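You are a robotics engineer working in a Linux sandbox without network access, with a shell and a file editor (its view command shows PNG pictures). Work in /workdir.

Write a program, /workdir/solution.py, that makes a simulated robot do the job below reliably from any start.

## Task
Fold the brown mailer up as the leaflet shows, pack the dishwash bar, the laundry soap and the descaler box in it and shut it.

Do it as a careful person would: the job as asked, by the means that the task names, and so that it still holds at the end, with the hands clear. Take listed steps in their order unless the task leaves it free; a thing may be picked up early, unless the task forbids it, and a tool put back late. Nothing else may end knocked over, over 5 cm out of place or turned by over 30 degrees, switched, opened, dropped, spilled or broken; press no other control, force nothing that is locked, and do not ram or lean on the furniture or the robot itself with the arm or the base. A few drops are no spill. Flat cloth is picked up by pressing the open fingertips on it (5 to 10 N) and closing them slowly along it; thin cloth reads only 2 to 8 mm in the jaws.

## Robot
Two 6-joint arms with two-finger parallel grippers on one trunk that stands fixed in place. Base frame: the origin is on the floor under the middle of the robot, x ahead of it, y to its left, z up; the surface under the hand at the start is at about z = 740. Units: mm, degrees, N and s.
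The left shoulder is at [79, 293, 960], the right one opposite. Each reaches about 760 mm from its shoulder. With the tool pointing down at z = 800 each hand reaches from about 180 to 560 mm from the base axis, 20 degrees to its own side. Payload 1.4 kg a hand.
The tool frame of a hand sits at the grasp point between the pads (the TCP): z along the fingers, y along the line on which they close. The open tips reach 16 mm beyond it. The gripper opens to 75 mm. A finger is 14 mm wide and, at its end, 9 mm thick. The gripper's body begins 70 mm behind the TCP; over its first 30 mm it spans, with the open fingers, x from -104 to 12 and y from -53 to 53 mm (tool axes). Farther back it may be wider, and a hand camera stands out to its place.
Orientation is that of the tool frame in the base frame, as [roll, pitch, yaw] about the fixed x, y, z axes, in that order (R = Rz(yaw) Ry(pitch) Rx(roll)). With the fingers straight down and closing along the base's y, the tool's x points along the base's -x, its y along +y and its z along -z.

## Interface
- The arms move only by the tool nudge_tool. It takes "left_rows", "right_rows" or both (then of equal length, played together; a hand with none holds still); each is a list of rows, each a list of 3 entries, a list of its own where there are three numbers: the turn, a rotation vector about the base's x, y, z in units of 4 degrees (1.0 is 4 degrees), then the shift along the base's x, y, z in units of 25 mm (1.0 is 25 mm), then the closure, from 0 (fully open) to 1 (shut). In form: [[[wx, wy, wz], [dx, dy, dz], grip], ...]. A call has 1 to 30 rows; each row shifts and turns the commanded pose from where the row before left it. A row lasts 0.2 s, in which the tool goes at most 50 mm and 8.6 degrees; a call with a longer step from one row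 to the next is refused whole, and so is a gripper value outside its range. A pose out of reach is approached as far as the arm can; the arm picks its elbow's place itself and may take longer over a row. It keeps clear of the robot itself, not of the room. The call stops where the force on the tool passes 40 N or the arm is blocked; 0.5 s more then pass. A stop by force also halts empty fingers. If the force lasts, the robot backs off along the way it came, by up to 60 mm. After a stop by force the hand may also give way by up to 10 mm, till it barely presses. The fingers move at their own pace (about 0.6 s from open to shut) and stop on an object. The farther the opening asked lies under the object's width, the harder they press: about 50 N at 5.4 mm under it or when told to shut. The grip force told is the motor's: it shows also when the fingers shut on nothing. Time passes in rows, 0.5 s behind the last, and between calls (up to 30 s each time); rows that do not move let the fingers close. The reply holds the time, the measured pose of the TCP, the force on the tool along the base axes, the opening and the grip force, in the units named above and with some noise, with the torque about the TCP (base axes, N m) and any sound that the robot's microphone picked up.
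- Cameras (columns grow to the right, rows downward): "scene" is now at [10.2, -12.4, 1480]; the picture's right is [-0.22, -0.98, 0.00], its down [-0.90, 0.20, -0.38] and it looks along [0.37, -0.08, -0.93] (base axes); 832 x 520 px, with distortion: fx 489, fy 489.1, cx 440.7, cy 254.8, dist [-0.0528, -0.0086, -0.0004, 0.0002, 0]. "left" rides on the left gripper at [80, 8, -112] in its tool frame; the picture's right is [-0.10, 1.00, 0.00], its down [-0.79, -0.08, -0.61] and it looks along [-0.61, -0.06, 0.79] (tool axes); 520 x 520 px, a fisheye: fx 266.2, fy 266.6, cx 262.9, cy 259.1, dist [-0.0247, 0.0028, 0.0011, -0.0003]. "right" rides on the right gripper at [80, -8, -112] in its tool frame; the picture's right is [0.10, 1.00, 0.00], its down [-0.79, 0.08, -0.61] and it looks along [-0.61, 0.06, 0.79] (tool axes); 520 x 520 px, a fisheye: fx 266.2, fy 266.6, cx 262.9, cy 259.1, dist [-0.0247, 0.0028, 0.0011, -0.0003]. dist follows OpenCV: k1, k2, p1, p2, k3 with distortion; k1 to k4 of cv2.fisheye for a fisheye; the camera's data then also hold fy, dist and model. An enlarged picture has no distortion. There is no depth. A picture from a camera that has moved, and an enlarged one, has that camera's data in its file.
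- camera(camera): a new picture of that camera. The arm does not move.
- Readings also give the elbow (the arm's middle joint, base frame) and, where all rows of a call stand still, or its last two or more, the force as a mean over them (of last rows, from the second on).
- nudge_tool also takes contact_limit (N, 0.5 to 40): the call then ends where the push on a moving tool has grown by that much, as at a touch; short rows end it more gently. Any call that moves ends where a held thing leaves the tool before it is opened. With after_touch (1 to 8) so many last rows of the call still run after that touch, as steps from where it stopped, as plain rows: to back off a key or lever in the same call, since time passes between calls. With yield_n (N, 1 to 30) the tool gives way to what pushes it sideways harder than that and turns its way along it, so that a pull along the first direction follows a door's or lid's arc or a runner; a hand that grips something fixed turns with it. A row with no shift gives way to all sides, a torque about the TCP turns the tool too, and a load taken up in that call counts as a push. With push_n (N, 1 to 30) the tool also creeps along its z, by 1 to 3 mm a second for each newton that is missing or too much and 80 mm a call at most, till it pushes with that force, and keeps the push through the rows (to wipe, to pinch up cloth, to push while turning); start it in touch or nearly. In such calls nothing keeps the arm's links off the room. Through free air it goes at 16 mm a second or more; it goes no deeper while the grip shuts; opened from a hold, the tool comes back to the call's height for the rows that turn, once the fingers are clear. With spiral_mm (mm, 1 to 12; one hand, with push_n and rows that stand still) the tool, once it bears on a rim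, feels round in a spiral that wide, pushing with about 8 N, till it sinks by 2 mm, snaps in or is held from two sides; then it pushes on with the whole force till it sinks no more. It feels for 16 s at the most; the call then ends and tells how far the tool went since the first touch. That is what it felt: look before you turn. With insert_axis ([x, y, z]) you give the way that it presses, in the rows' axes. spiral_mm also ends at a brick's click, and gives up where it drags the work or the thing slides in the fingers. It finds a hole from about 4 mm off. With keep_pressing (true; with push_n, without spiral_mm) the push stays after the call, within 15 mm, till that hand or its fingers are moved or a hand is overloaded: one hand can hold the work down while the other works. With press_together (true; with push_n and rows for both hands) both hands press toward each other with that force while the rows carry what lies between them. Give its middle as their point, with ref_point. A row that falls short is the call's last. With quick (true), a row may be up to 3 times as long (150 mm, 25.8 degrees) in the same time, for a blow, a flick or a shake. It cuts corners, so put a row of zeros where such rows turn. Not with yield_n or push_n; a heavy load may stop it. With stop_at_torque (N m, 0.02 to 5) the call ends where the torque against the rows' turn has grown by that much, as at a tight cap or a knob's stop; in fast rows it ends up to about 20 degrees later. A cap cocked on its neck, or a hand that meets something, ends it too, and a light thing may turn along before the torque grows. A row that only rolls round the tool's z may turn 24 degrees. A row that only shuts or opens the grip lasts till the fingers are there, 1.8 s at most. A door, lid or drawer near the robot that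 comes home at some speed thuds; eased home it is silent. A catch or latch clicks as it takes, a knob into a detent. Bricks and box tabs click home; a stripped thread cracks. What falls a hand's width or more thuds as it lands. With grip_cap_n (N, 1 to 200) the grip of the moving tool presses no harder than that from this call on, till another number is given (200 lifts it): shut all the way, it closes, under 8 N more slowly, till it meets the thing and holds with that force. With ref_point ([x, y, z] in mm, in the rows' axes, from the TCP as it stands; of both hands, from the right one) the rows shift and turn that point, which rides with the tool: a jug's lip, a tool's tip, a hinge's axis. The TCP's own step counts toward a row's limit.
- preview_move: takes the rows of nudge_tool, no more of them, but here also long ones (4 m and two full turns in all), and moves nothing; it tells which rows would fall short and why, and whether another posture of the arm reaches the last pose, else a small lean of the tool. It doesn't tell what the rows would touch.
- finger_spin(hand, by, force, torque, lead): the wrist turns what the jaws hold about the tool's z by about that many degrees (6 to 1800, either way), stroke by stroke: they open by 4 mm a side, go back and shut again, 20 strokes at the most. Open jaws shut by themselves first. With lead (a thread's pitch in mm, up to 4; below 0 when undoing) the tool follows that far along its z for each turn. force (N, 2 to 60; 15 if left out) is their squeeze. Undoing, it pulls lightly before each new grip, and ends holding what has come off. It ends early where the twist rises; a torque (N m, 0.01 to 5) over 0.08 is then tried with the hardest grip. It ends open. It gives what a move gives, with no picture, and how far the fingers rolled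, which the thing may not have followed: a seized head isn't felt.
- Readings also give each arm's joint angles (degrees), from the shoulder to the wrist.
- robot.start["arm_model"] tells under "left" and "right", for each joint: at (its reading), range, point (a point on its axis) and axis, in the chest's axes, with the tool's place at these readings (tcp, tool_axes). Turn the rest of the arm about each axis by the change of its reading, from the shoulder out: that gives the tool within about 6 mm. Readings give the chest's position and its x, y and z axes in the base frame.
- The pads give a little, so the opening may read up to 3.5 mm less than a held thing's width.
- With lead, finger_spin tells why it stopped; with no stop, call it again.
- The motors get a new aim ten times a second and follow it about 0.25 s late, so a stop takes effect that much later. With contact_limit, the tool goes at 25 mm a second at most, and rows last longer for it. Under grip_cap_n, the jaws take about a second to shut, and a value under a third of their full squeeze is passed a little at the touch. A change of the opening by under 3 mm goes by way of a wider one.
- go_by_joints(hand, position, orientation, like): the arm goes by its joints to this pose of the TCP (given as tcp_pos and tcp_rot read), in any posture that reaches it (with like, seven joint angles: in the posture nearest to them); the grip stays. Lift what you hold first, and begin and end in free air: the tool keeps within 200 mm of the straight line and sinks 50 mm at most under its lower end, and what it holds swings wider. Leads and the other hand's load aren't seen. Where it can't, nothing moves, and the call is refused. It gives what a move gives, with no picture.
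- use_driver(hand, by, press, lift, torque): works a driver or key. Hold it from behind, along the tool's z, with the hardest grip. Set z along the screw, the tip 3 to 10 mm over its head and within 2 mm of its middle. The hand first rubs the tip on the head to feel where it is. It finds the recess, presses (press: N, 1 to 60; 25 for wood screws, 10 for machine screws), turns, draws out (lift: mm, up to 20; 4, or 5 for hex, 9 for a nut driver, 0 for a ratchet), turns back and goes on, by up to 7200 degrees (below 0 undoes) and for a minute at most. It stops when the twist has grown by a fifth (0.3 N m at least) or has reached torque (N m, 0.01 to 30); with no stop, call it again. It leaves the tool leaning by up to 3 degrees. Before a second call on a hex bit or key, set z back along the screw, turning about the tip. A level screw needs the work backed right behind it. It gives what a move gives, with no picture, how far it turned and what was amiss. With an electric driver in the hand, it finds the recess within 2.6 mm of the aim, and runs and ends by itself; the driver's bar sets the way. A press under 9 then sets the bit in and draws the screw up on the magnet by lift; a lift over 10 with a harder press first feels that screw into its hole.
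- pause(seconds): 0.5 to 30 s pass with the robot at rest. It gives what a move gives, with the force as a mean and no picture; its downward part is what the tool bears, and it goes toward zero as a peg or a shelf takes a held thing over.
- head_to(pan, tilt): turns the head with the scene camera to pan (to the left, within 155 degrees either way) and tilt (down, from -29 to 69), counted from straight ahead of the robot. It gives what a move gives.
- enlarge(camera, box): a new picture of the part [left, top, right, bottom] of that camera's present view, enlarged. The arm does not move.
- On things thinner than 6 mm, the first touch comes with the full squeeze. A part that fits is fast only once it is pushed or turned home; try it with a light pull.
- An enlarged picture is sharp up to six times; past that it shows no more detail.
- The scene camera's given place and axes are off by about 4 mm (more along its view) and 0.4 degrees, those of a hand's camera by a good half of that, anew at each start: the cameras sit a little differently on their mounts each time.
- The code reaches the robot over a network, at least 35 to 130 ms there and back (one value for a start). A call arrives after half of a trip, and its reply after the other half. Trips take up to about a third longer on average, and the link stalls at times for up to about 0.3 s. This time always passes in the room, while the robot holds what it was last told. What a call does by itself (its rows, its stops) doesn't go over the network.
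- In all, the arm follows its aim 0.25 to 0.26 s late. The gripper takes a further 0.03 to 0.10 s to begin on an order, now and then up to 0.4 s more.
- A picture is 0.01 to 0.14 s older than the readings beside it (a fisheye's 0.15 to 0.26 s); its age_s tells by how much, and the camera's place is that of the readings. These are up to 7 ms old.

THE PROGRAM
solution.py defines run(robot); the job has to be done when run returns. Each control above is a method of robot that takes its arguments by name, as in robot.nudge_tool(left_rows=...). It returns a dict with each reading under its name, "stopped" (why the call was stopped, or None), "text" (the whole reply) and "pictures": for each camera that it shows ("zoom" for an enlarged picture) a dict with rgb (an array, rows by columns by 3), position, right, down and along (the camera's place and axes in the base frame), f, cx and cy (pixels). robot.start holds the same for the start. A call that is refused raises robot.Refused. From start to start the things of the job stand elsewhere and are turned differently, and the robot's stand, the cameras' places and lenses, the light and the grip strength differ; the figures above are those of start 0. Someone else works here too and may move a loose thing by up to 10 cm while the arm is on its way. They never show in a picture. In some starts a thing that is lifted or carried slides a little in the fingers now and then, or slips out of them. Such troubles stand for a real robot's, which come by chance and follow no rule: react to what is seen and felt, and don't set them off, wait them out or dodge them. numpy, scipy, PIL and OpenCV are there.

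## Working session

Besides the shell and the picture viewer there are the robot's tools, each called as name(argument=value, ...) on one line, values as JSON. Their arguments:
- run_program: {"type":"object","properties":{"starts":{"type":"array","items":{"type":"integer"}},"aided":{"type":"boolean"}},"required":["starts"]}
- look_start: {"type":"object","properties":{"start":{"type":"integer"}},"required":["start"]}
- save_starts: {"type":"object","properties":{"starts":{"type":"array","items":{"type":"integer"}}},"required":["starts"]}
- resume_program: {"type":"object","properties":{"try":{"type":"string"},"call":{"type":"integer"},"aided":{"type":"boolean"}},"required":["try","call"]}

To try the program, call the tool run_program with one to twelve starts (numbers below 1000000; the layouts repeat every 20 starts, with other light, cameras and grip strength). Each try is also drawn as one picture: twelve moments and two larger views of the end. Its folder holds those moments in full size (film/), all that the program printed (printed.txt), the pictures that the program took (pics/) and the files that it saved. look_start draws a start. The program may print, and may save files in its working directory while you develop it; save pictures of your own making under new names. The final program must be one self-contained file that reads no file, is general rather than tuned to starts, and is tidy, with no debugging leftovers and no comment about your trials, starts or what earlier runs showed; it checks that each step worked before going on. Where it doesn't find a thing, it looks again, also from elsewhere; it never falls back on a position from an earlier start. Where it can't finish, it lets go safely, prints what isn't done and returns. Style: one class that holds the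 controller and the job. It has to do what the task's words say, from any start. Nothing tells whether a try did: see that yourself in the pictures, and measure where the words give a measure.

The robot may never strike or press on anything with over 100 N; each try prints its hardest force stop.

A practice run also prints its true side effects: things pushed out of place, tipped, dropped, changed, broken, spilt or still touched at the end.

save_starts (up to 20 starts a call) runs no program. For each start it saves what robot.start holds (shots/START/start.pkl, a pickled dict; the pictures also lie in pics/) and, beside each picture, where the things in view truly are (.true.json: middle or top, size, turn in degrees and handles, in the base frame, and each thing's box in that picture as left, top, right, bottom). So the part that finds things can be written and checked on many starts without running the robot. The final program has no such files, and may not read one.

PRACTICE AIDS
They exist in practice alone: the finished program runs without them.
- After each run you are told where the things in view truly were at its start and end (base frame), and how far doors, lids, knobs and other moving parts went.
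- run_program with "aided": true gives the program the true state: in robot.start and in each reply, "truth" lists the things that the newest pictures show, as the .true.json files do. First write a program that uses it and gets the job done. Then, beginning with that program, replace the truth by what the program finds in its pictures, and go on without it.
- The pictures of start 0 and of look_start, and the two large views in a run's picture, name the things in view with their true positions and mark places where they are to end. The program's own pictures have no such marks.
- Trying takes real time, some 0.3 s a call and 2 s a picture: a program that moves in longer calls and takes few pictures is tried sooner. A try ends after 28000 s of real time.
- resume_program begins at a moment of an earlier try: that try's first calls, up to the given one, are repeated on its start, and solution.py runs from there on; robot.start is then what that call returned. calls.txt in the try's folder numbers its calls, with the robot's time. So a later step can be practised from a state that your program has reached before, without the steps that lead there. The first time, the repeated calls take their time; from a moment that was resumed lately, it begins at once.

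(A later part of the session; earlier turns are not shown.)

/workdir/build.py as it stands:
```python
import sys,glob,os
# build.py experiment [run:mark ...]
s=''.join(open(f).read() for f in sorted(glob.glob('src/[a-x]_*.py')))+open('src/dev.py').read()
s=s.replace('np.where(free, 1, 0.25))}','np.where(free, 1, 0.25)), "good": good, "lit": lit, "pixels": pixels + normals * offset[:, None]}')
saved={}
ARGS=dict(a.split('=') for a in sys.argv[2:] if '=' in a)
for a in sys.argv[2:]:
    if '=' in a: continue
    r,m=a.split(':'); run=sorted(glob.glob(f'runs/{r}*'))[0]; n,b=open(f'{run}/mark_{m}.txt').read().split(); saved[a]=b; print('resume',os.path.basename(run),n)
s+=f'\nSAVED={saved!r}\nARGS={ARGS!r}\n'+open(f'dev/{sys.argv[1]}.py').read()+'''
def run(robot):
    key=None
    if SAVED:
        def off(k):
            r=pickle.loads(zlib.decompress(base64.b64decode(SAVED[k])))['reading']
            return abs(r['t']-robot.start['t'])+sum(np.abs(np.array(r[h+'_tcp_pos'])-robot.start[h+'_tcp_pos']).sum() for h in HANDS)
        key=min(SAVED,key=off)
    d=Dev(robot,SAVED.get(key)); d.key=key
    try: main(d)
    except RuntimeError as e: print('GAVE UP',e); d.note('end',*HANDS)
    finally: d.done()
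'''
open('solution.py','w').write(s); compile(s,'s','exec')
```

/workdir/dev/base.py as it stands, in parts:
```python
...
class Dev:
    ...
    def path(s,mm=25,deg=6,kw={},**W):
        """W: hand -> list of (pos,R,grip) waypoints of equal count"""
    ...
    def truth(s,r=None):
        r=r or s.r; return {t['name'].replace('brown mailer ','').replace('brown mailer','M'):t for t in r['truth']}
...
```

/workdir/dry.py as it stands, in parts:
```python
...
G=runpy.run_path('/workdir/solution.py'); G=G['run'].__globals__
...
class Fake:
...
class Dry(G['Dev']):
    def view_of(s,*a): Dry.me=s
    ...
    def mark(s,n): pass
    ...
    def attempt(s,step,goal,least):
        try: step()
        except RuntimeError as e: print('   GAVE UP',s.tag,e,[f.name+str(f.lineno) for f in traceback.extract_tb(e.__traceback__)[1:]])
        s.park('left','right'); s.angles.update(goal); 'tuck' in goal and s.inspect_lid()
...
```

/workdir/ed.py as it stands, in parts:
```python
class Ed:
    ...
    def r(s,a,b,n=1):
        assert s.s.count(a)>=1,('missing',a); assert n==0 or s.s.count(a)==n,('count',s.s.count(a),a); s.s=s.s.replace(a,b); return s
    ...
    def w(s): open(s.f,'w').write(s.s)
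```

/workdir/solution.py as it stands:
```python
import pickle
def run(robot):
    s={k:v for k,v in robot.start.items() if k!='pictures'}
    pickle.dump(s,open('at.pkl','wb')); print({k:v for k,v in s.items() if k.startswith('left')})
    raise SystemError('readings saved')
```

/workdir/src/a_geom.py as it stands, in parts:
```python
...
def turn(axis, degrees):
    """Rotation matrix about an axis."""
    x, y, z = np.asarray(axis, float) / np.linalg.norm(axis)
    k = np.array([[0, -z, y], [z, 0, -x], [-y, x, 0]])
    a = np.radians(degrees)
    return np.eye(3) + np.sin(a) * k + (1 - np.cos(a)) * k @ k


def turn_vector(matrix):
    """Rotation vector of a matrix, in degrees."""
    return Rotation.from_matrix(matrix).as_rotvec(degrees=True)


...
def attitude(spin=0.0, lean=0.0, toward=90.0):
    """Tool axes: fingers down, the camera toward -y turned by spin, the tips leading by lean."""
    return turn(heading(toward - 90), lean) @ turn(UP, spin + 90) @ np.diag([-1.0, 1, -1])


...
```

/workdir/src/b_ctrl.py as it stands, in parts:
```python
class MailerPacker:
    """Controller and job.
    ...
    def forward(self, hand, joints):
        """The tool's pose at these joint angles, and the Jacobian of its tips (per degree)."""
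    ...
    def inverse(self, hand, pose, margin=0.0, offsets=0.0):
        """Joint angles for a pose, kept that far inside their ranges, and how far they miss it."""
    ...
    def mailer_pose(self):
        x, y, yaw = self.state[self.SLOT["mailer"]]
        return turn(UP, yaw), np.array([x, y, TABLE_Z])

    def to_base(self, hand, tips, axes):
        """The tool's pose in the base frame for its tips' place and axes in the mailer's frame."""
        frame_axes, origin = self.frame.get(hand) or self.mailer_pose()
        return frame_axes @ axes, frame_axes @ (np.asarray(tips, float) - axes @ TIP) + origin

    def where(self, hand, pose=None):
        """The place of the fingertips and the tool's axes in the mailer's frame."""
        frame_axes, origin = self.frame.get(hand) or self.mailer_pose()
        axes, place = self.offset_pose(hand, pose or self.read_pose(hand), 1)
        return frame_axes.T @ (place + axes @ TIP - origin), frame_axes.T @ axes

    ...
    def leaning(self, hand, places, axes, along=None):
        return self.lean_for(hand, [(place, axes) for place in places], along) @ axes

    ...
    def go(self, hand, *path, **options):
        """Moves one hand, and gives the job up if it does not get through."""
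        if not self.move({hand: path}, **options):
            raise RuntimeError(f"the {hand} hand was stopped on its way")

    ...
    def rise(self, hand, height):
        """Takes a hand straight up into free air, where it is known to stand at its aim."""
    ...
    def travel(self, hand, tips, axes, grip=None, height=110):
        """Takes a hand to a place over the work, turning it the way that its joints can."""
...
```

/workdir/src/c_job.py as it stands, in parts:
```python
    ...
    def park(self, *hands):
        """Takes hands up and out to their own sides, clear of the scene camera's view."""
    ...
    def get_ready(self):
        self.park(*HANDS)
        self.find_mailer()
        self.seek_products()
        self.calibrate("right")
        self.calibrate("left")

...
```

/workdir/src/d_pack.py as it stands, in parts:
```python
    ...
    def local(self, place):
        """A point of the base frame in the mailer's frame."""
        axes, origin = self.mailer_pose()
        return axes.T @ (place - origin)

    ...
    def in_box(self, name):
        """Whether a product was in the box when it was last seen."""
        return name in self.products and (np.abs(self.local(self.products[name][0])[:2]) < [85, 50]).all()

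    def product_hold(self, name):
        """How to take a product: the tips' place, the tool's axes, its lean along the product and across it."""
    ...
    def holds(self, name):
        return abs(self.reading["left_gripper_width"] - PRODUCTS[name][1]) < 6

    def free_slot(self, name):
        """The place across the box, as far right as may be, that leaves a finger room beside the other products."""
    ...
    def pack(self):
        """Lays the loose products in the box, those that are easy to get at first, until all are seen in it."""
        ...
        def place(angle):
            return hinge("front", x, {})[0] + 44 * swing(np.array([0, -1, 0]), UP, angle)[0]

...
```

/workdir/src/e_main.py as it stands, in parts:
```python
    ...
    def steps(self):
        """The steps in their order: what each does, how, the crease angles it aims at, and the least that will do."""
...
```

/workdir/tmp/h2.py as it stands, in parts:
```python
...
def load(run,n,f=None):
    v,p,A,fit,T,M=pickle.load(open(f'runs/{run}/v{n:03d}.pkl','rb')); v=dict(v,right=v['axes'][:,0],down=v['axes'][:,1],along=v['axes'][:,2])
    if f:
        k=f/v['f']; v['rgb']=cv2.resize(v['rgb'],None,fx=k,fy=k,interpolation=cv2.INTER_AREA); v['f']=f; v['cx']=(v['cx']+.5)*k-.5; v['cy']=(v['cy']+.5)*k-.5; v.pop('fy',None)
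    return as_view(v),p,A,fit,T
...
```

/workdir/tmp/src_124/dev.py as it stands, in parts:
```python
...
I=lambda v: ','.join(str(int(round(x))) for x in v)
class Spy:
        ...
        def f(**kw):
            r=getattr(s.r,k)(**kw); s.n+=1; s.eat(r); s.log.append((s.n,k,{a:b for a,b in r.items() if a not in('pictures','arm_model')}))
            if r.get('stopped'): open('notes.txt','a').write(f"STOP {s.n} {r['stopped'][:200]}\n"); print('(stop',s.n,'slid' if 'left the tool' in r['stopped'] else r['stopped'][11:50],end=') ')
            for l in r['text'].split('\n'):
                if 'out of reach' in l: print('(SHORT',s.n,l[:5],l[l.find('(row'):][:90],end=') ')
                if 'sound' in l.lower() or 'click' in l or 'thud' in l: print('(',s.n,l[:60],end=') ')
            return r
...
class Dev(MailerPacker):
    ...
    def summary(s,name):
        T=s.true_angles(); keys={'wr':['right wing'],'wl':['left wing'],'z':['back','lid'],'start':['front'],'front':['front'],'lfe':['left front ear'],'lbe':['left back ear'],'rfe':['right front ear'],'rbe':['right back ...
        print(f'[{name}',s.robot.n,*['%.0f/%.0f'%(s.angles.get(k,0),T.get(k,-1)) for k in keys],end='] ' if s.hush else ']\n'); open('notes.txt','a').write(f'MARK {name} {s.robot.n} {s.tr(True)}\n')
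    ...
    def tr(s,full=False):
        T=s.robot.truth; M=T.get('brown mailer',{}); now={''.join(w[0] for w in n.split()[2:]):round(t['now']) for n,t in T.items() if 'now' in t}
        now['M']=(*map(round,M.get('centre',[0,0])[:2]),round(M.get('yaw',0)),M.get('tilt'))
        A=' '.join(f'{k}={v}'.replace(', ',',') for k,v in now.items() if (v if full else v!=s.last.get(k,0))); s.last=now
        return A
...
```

resume_program(try="125_start104", call=435, aided=true)

```text
start 104: the program crashed; ended at 658 s after 0 calls; force stops 3, the hardest at 45 N; side effects: none; picture: runs/126_start104/film.png
truly, at the start (base frame, mm): brown mailer middle [285.0, -275.0, 741.0], turned -74.0 degrees; dishwash bar middle [292.0, 187.0, 752.0], turned -98.0 degrees; brown mailer inside top [288.0, -273.0, 743.0], turned -74.0 degrees; laundry soap middle [377.0, 180.0, 752.0], turned -95.0 degrees; descaler box middle [462.0, 173.0, 752.0], turned -91.0 degrees; brown mailer back wall middle [379.0, -248.0, 741.0], turned to -0.0 degrees (shut 90.0, open 0.0); brown mailer left back ear middle [341.0, -118.0, 741.0], turned to 0.0 degrees (shut 90.0, open 0.0); picking tray middle [377.0, 180.0, 745.0], turned -95.0 degrees; brown mailer left outer wall middle [246.0, -140.0, 741.0], turned to 0.0 degrees (shut 90.0, open 0.0); brown mailer lid middle [472.0, -221.0, 741.0], turned to 0.0 degrees (shut 90.0, open 0.0); brown mailer left wall top middle [237.0, -106.0, 741.0], turned to 0.0 degrees (shut 90.0, open 0.0); brown mailer left lid wing middle [440.0, -105.0, 741.0], turned to 0.0 degrees (shut 90.0, open 0.0); brown mailer front wall middle [191.0, -301.0, 741.0], turned to 0.0 degrees (shut 90.0, open 0.0); brown mailer left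 inner wall middle [228.0, -73.0, 741.0], turned to 0.0 degrees (shut 90.0, open 0.0); brown mailer right back ear middle [414.0, -378.0, 741.0], turned to 0.0 degrees (shut 90.0, open 0.0); brown mailer left front ear middle [155.0, -171.0, 741.0], turned to -0.0 degrees (shut 90.0, open 0.0)
truly, at the end (base frame, mm): brown mailer middle [387.0, -132.0, 742.0], turned -94.0 degrees; dishwash bar middle [289.0, 190.0, 752.0], turned -100.0 degrees; brown mailer inside top [391.0, -133.0, 743.0], turned -94.0 degrees; laundry soap middle [373.0, 180.0, 752.0], turned -97.0 degrees; descaler box middle [458.0, 171.0, 752.0], turned -93.0 degrees; picking tray middle [373.0, 180.0, 745.0], turned -96.0 degrees; brown mailer left inner wall middle [400.0, 76.0, 742.0], turned to 0.2 degrees (shut 90.0, open 0.0); brown mailer left wall top middle [398.0, 42.0, 742.0], turned to -0.1 degrees (shut 90.0, open 0.0); brown mailer left outer wall middle [395.0, 7.0, 742.0], turned to 0.1 degrees (shut 90.0, open 0.0); brown mailer left back ear middle [486.0, -4.0, 760.0], turned to -3.4 degrees (shut 90.0, open 0.0); shelf divider middle [410.0, 347.0, 775.0], turned 0.0 degrees; shelf divider middle [460.0, 347.0, 775.0], turned 0.0 degrees; shelf divider middle [360.0, 347.0, 775.0], turned 0.0 degrees; brown mailer left front ear middle [328.0, -30.0, 784.0], turned to 102.6 degrees (shut 90.0, open 0.0); divider holder middle [360.0, 347.0, 750.0], turned -90.0 degrees; shelf divider middle [310.0, 347.0, 775.0], turned 0.0 degrees
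truly, parts that move: brown mailer back wall turns from 90 (shut) to 0 (open) degrees: -0 at the start, -0.1 to 144.6 on the way, 40.8 at the end; brown mailer left back ear turns from 90 (shut) to 0 (open) degrees: 0 at the start, -18.3 to 0.1 on the way, -3.4 at the end; brown mailer left outer wall turns from 90 (shut) to 0 (open) degrees: 0 at the start, 0 to 2.2 on the way, 0.1 at the end; brown mailer lid turns from 90 (shut) to 0 (open) degrees: 0 at the start, -120.9 to 0.1 on the way, -32 at the end; brown mailer left wall top turns from 90 (shut) to 0 (open) degrees: 0 at the start, -0.4 to 0.6 on the way, -0.1 at the end; brown mailer left lid wing turns from 90 (shut) to 0 (open) degrees: 0 at the start, 0 to 172 on the way, 93.7 at the end; brown mailer front wall turns from 90 (shut) to 0 (open) degrees: 0 at the start, 0 to 106 on the way, 47.9 at the end; brown mailer left inner wall turns from 90 (shut) to 0 (open) degrees: 0 at the start, 0 to 0.4 on the way, 0.2 at the end
{'left_tcp_pos': [426.1, 154.8, 868.4], 'left_tcp_rot': [-148.6, 17.3, -82.0], 'left_contact_force': [-0.4, 0.1, -0.5], 'left_moment': [-0.05, -0.02, -0.01], 'left_gripper_width': 0.0, 'left_finger_force': 25.0, 'left_joint angles': [29.4, 13.7, 0.0, 120.9, 27.7, 121.2, 117.4], 'left_elbow': [131.0, 262.1, 1220.9], "left joints allow a turn about the tool's z of": [240.0, 0.0]}
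Traceback (most recent call last):
  File "solution.py", line 5, in run
    raise SystemError('readings saved')
SystemError: readings saved
```

```bash
cd /workdir && cp tmp/final_v1.py solution.py && cat > tmp/e.py <<'E'
from ed import Ed
Ed('src/a_geom.py').r('''from collections import namedtuple
''','''from collections import namedtuple
from contextlib import suppress
''').r('''def turn_by(vector):''','''def angle_between(a, b):
    """How far two sets of axes are turned from each other."""
    return np.linalg.norm(turn_vector(a @ b.T))


def turn_by(vector):''').w()
Ed('src/b_ctrl.py').r('''            self.go(hand, (tips, self.leaning(hand, [tips], axes)))
        if np''','''            with suppress(RuntimeError):      # a wrist that is near its stop goes up as it is
                axes = self.leaning(hand, [tips], axes)
            self.go(hand, (tips, axes))
        if np''').w()
Ed('src/d_pack.py').r('''                tilt = np.linalg.norm(turn_vector(extra))
                holds.append((tilt + lean / 4 + 6 * (toward_shelf and place[1] > 230), extra @ axes, lean, tilt))
''','''                tilt, detour = angle_between(extra, np.eye(3)), angle_between(axes, self.where("left")[1])
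                cost = tilt + lean / 4 + 6 * (toward_shelf and place[1] > 230) + 7 * (detour > 150)
                holds.append((cost, extra @ axes, lean, tilt))
''').r('''            if np.linalg.norm(found[name][0] - before) > 20:
''','''            if np.linalg.norm(found[name][0] - before) > 20 or angle_between(axes, self.product_hold(name)[1]) > 30:
''').w()
E
python3 tmp/e.py; sed -n 50,120p dry.py | cut -c1-260
```

```text
                A[h]=(s.inverse(h,s.offset_pose(h,s.to_base(h,w.tips,w.axes),-1,f))[0],A[h][1] if w.grip is None else w.grip)
            worst=min(worst,coll.clearance(S['arm_model'],A['left'][0],A['right'][0],75*(1-A['left'][1]),75*(1-A['right'][1]))+(k,))
        if worst[0]<LIMIT: print('   DRY aims near',worst,[f.name for f in traceback.extract_stack() if f.name not in('<module>','main','go','move','attempt')])
        return super().move({h:[G['Way'](*w)._replace(force=None) for w in p] for h,p in paths.items()},step,**o)
    def send(s,poses,*a,**k):
        if traceback.extract_stack()[-2].name!='move': s.__dict__.pop('cmd',None)
        return super().send(poses,*a,**k)
    def press(s,h,f,seconds=1,*a,**k): assert seconds<=6 and 1<=f<=30,(f,seconds)
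    def inspect(s,*o):
        s.park('left','right')
    def shot(s,*a,**k): pass
    def a(s,n): return 80.
    def note(s,*a): pass
    def mark(s,n): pass
    def lag(s,h): return s.where(h)[0]
    def touch_down(s,h,p,a,depth=9): s.go(h,(p,a)); return p[2]
    def find_mailer(s): s.state[18:]=TRUE['brown mailer']
    def seek_products(s):
        s.park('left','right')
        for n in G['PRODUCTS']: s.products.setdefault(n,(np.array([*TRUE[n][:2],752.]),TRUE[n][2]))
        return []
    def release(s):
        R,t=s.mailer_pose(); s.products[s.carried[0]]=(R@s.where('left')[0]+t,s.state[20]+90); super().release(); Dry.w=8.
    def slide_product(s,n,d): print('   slide',n,s.products[n][0],d,s.product_hold(n)[2:]); super().slide_product(n,d)
    def find_fingertips(s,*a): return True
    def absorb(s,*a): return {}
    def attempt(s,step,goal,least):
        try: step()
        except RuntimeError as e: print('   GAVE UP',s.tag,e,[f.name+str(f.lineno) for f in traceback.extract_tb(e.__traceback__)[1:]])
        s.park('left','right'); s.angles.update(goal); 'tuck' in goal and s.inspect_lid()
import json,glob
if __name__!='__main__': pass
elif G['SAVED']:
  for key,b in G['SAVED'].items():
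    f=Fake(); d=Dry(f,b); f.d=d; d.key=key; d.aim={h:d.read_pose(h) for h in d.aim}; print('dry',key); G['main'](d)
else:
  for k in map(int,sys.argv[2:]):
    TRUE={}; S=pickle.load(open(f'/workdir/shots/{k}/start.pkl','rb')); print('start',k)
    for fn in glob.glob(f'/workdir/shots/{k}/pics/*.true.json'):
        D=json.load(open(fn))
        for t in (D if isinstance(D,list) else D.get('things',D)): TRUE[t['name']]=t['centre'][:2]+[t['yaw']] if 'centre' in t and 'yaw' in t else None
    f=Fake(); d=Dry(f); f.d=d; d.key=None
    try: G['main'](d)
    except RuntimeError as e: print('GAVE UP',e,[f.name for f in traceback.extract_tb(e.__traceback__)[1:]])
```

```bash
cd /workdir && python3 build.py x1 && cat > tmp/mc.py <<'E'
import sys,json,glob,pickle,traceback,numpy as np,io,contextlib,collections
sys.path.insert(0,'/workdir'); import dry
from dry import G,Dry,Fake
LAY=[]
for k in range(20):
    T={}
    for fn in glob.glob(f'/workdir/shots/{k}/pics/*.true.json'):
        D=json.load(open(fn))
        for t in (D if isinstance(D,list) else D.get('things',D)):
            if t['name'] in G['PRODUCTS']: T[t['name']]=t['centre'][:2]+[t['yaw']]
    LAY.append(T)
class M(Dry):
    def seek_products(s):
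        s.park('left','right')
        for n in G['PRODUCTS']: s.products[n]=s.see(n,4)
        return []
    def see(s,n,sd): p,a=s.true[n]; return p+rng.normal(0,sd,3)*[1,1,0],a+rng.normal(0,sd*.6)+180*rng.integers(2)
    def release(s):
        R,t=s.mailer_pose(); s.true[s.carried[0]]=(R@s.where('left')[0]+t,s.state[20]+90); G['MailerPacker'].release(s); Dry.w=8.
    def slide_product(s,n,d):
        G['MailerPacker'].slide_product(s,n,d); s.true[n]=(s.true[n][0]+s.mailer_pose()[0]@d*rng.uniform(.6,1),s.true[n][1]+rng.normal(0,4)); s.slides+=1
    def take_product(s,n):
        if s.moved==n: p,a=s.true[n]; s.true[n]=(p+s.by,a+rng.normal(0,10)); s.moved=None
        return super().take_product(n)
    def move(s,paths,step=45.,**o):
        p,a=s.where('left')
        for w in paths.get('left',[]):
            t=G['angle_between'](a,w[1])
            if min(p[2],w[0][2])<42 and t>25: print('   low turn',round(t),[f.name for f in traceback.extract_stack()][-4:])
            p,a=np.array(w[0]),w[1]
        r=G['MailerPacker'].move(s,{h:[G['Way'](*w)._replace(force=None) for w in p] for h,p in paths.items()},step,**o)
        return r
    def where(s,h,pose=None):
        p,a=super().where(h,pose); return p,G['turn_by'](s.wob)@a
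G['find_product']=lambda v,n,c,sp:Dry.me.see(n,1.5)
for seed in range(int(sys.argv[1]),int(sys.argv[2])):
    rng=np.random.default_rng(seed); f=Fake(); d=M(f); f.d=d; d.wob=rng.normal(0,1.,3); d.slides=0
    d.state[:6]=rng.normal(0,1.5,6); d.state[18:]=np.array(G['PACKING_PLACE'])+rng.normal(0,[8,8,2])
    d.true={n:(np.array([*v[:2],752.]),v[2]) for n,v in LAY[seed%20].items()}
    d.moved=list(d.true)[rng.integers(3)] if seed%40>=20 else None; d.by=np.r_[rng.uniform(-70,70,2),0]
    if d.moved:
        q=d.true[d.moved][0]+d.by
        if min(np.linalg.norm(q-p) for n,(p,a) in d.true.items() if n!=d.moved)<70 or q[0]<205 or q[1]>310: d.moved=None
    buf=io.StringIO()
    with contextlib.redirect_stdout(buf):
        try: d.pack()
        except RuntimeError as e: print('   GAVE UP',e,[f.name for f in traceback.extract_tb(e.__traceback__)[1:]],{n:(p[:2].round().tolist(),round(a)) for n,(p,a) in d.true.items() if not d.in_box(n)})
    L=[l[:210] for l in buf.getvalue().split('\n') if l.strip() and 'plate' not in l]
    if L: print(seed,seed%20,*L[:3],sep=' |')
E
export OMP_NUM_THREADS=1 OPENBLAS_NUM_THREADS=1; (timeout 560 python3 tmp/mc.py 0 120 > tmp/mc1.txt 2>&1 &  timeout 560 python3 tmp/mc.py 120 240 > tmp/mc2.txt 2>&1; wait); cat tmp/mc1.txt tmp/mc2.txt | head -40
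```

```text
190 |10 |   DRY reach {'left': ('row', 19, array([625., 279., 804.]), array([  2.,  82.,  11.,  71.,  80., -38.]), np.float64(1.8))} ['pack1560', 'take_product24', 'take_product41', 'take_product1457', 'travel658']
```

```bash
cd /workdir && cat > dev/x3.py <<'E'
exec_x1=None
STEPS='wr wl z start front lfe lbe rfe rbe stood right second left packed lid tuck shut'.split()
LAST=ARGS.get('last','shut')
def lay_in(s):
    name,lean=s.carried
    if name not in s.dropped and len(s.dropped)<int(ARGS.get('drops',2)):
        s.dropped.add(name); s.rise('left',110); here,axes=s.where('left'); x=s.free_slot(name); end=np.array([x,-3,110.]); last=turn([0,1,0],-x/6)@attitude(0,lean)
        f=s.rng.uniform(0.08,1) if s.rng.random()<.5 else (s.rng.uniform(-135,-75)-here[0])/(x-here[0])
        a,b=(s.inverse('left',s.to_base('left',p,q))[0] for p,q in((here,axes),(end,last)))
        s.travel('left',here+f*(end-here),s.mailer_pose()[0].T@s.forward('left',a+f*(b-a))[0][0],None,110)
        s.go('left',(*s.where('left'),0.1)); s.go('left',(*s.where('left'),1.0)); s.view_of('scene')
        t=s.robot.truth[name]; print('\n DROP',s.robot.n,name[:4],'at',I(s.where('left')[0]),'->',I(s.local(np.array(t['centre']))),'tilt',t.get('tilt'),end=' ')
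    MailerPacker.lay_in(s)
Dev.lay_in=lay_in
def main(d):
    d.quiet=('look','touch'); d.hush=True; d.dropped=set(); d.rng=np.random.default_rng(int(abs(sum(d.reading['left_tcp_pos']))*1000+d.reading['right_tcp_pos'][0]*10))
    d.get_ready(); d.mark('ready'); summary=d.summary
    d.summary=lambda n: summary(n) if n in('packed','shut') else open('notes.txt','a').write(f'MARK {n} {d.robot.n} {d.tr(True)}\n')
    for tag,step in list(zip(STEPS,d.steps()))[:STEPS.index(LAST)+1]:
        d.tag=tag; d.attempt(*step[1:]); d.mark(tag)
        if tag=='packed': print([(I(d.local(np.array(t['centre']))),t.get('tilt')) for t in map(d.robot.truth.get,PRODUCTS)])
E
python3 build.py x3
```

```text
(no output)
```

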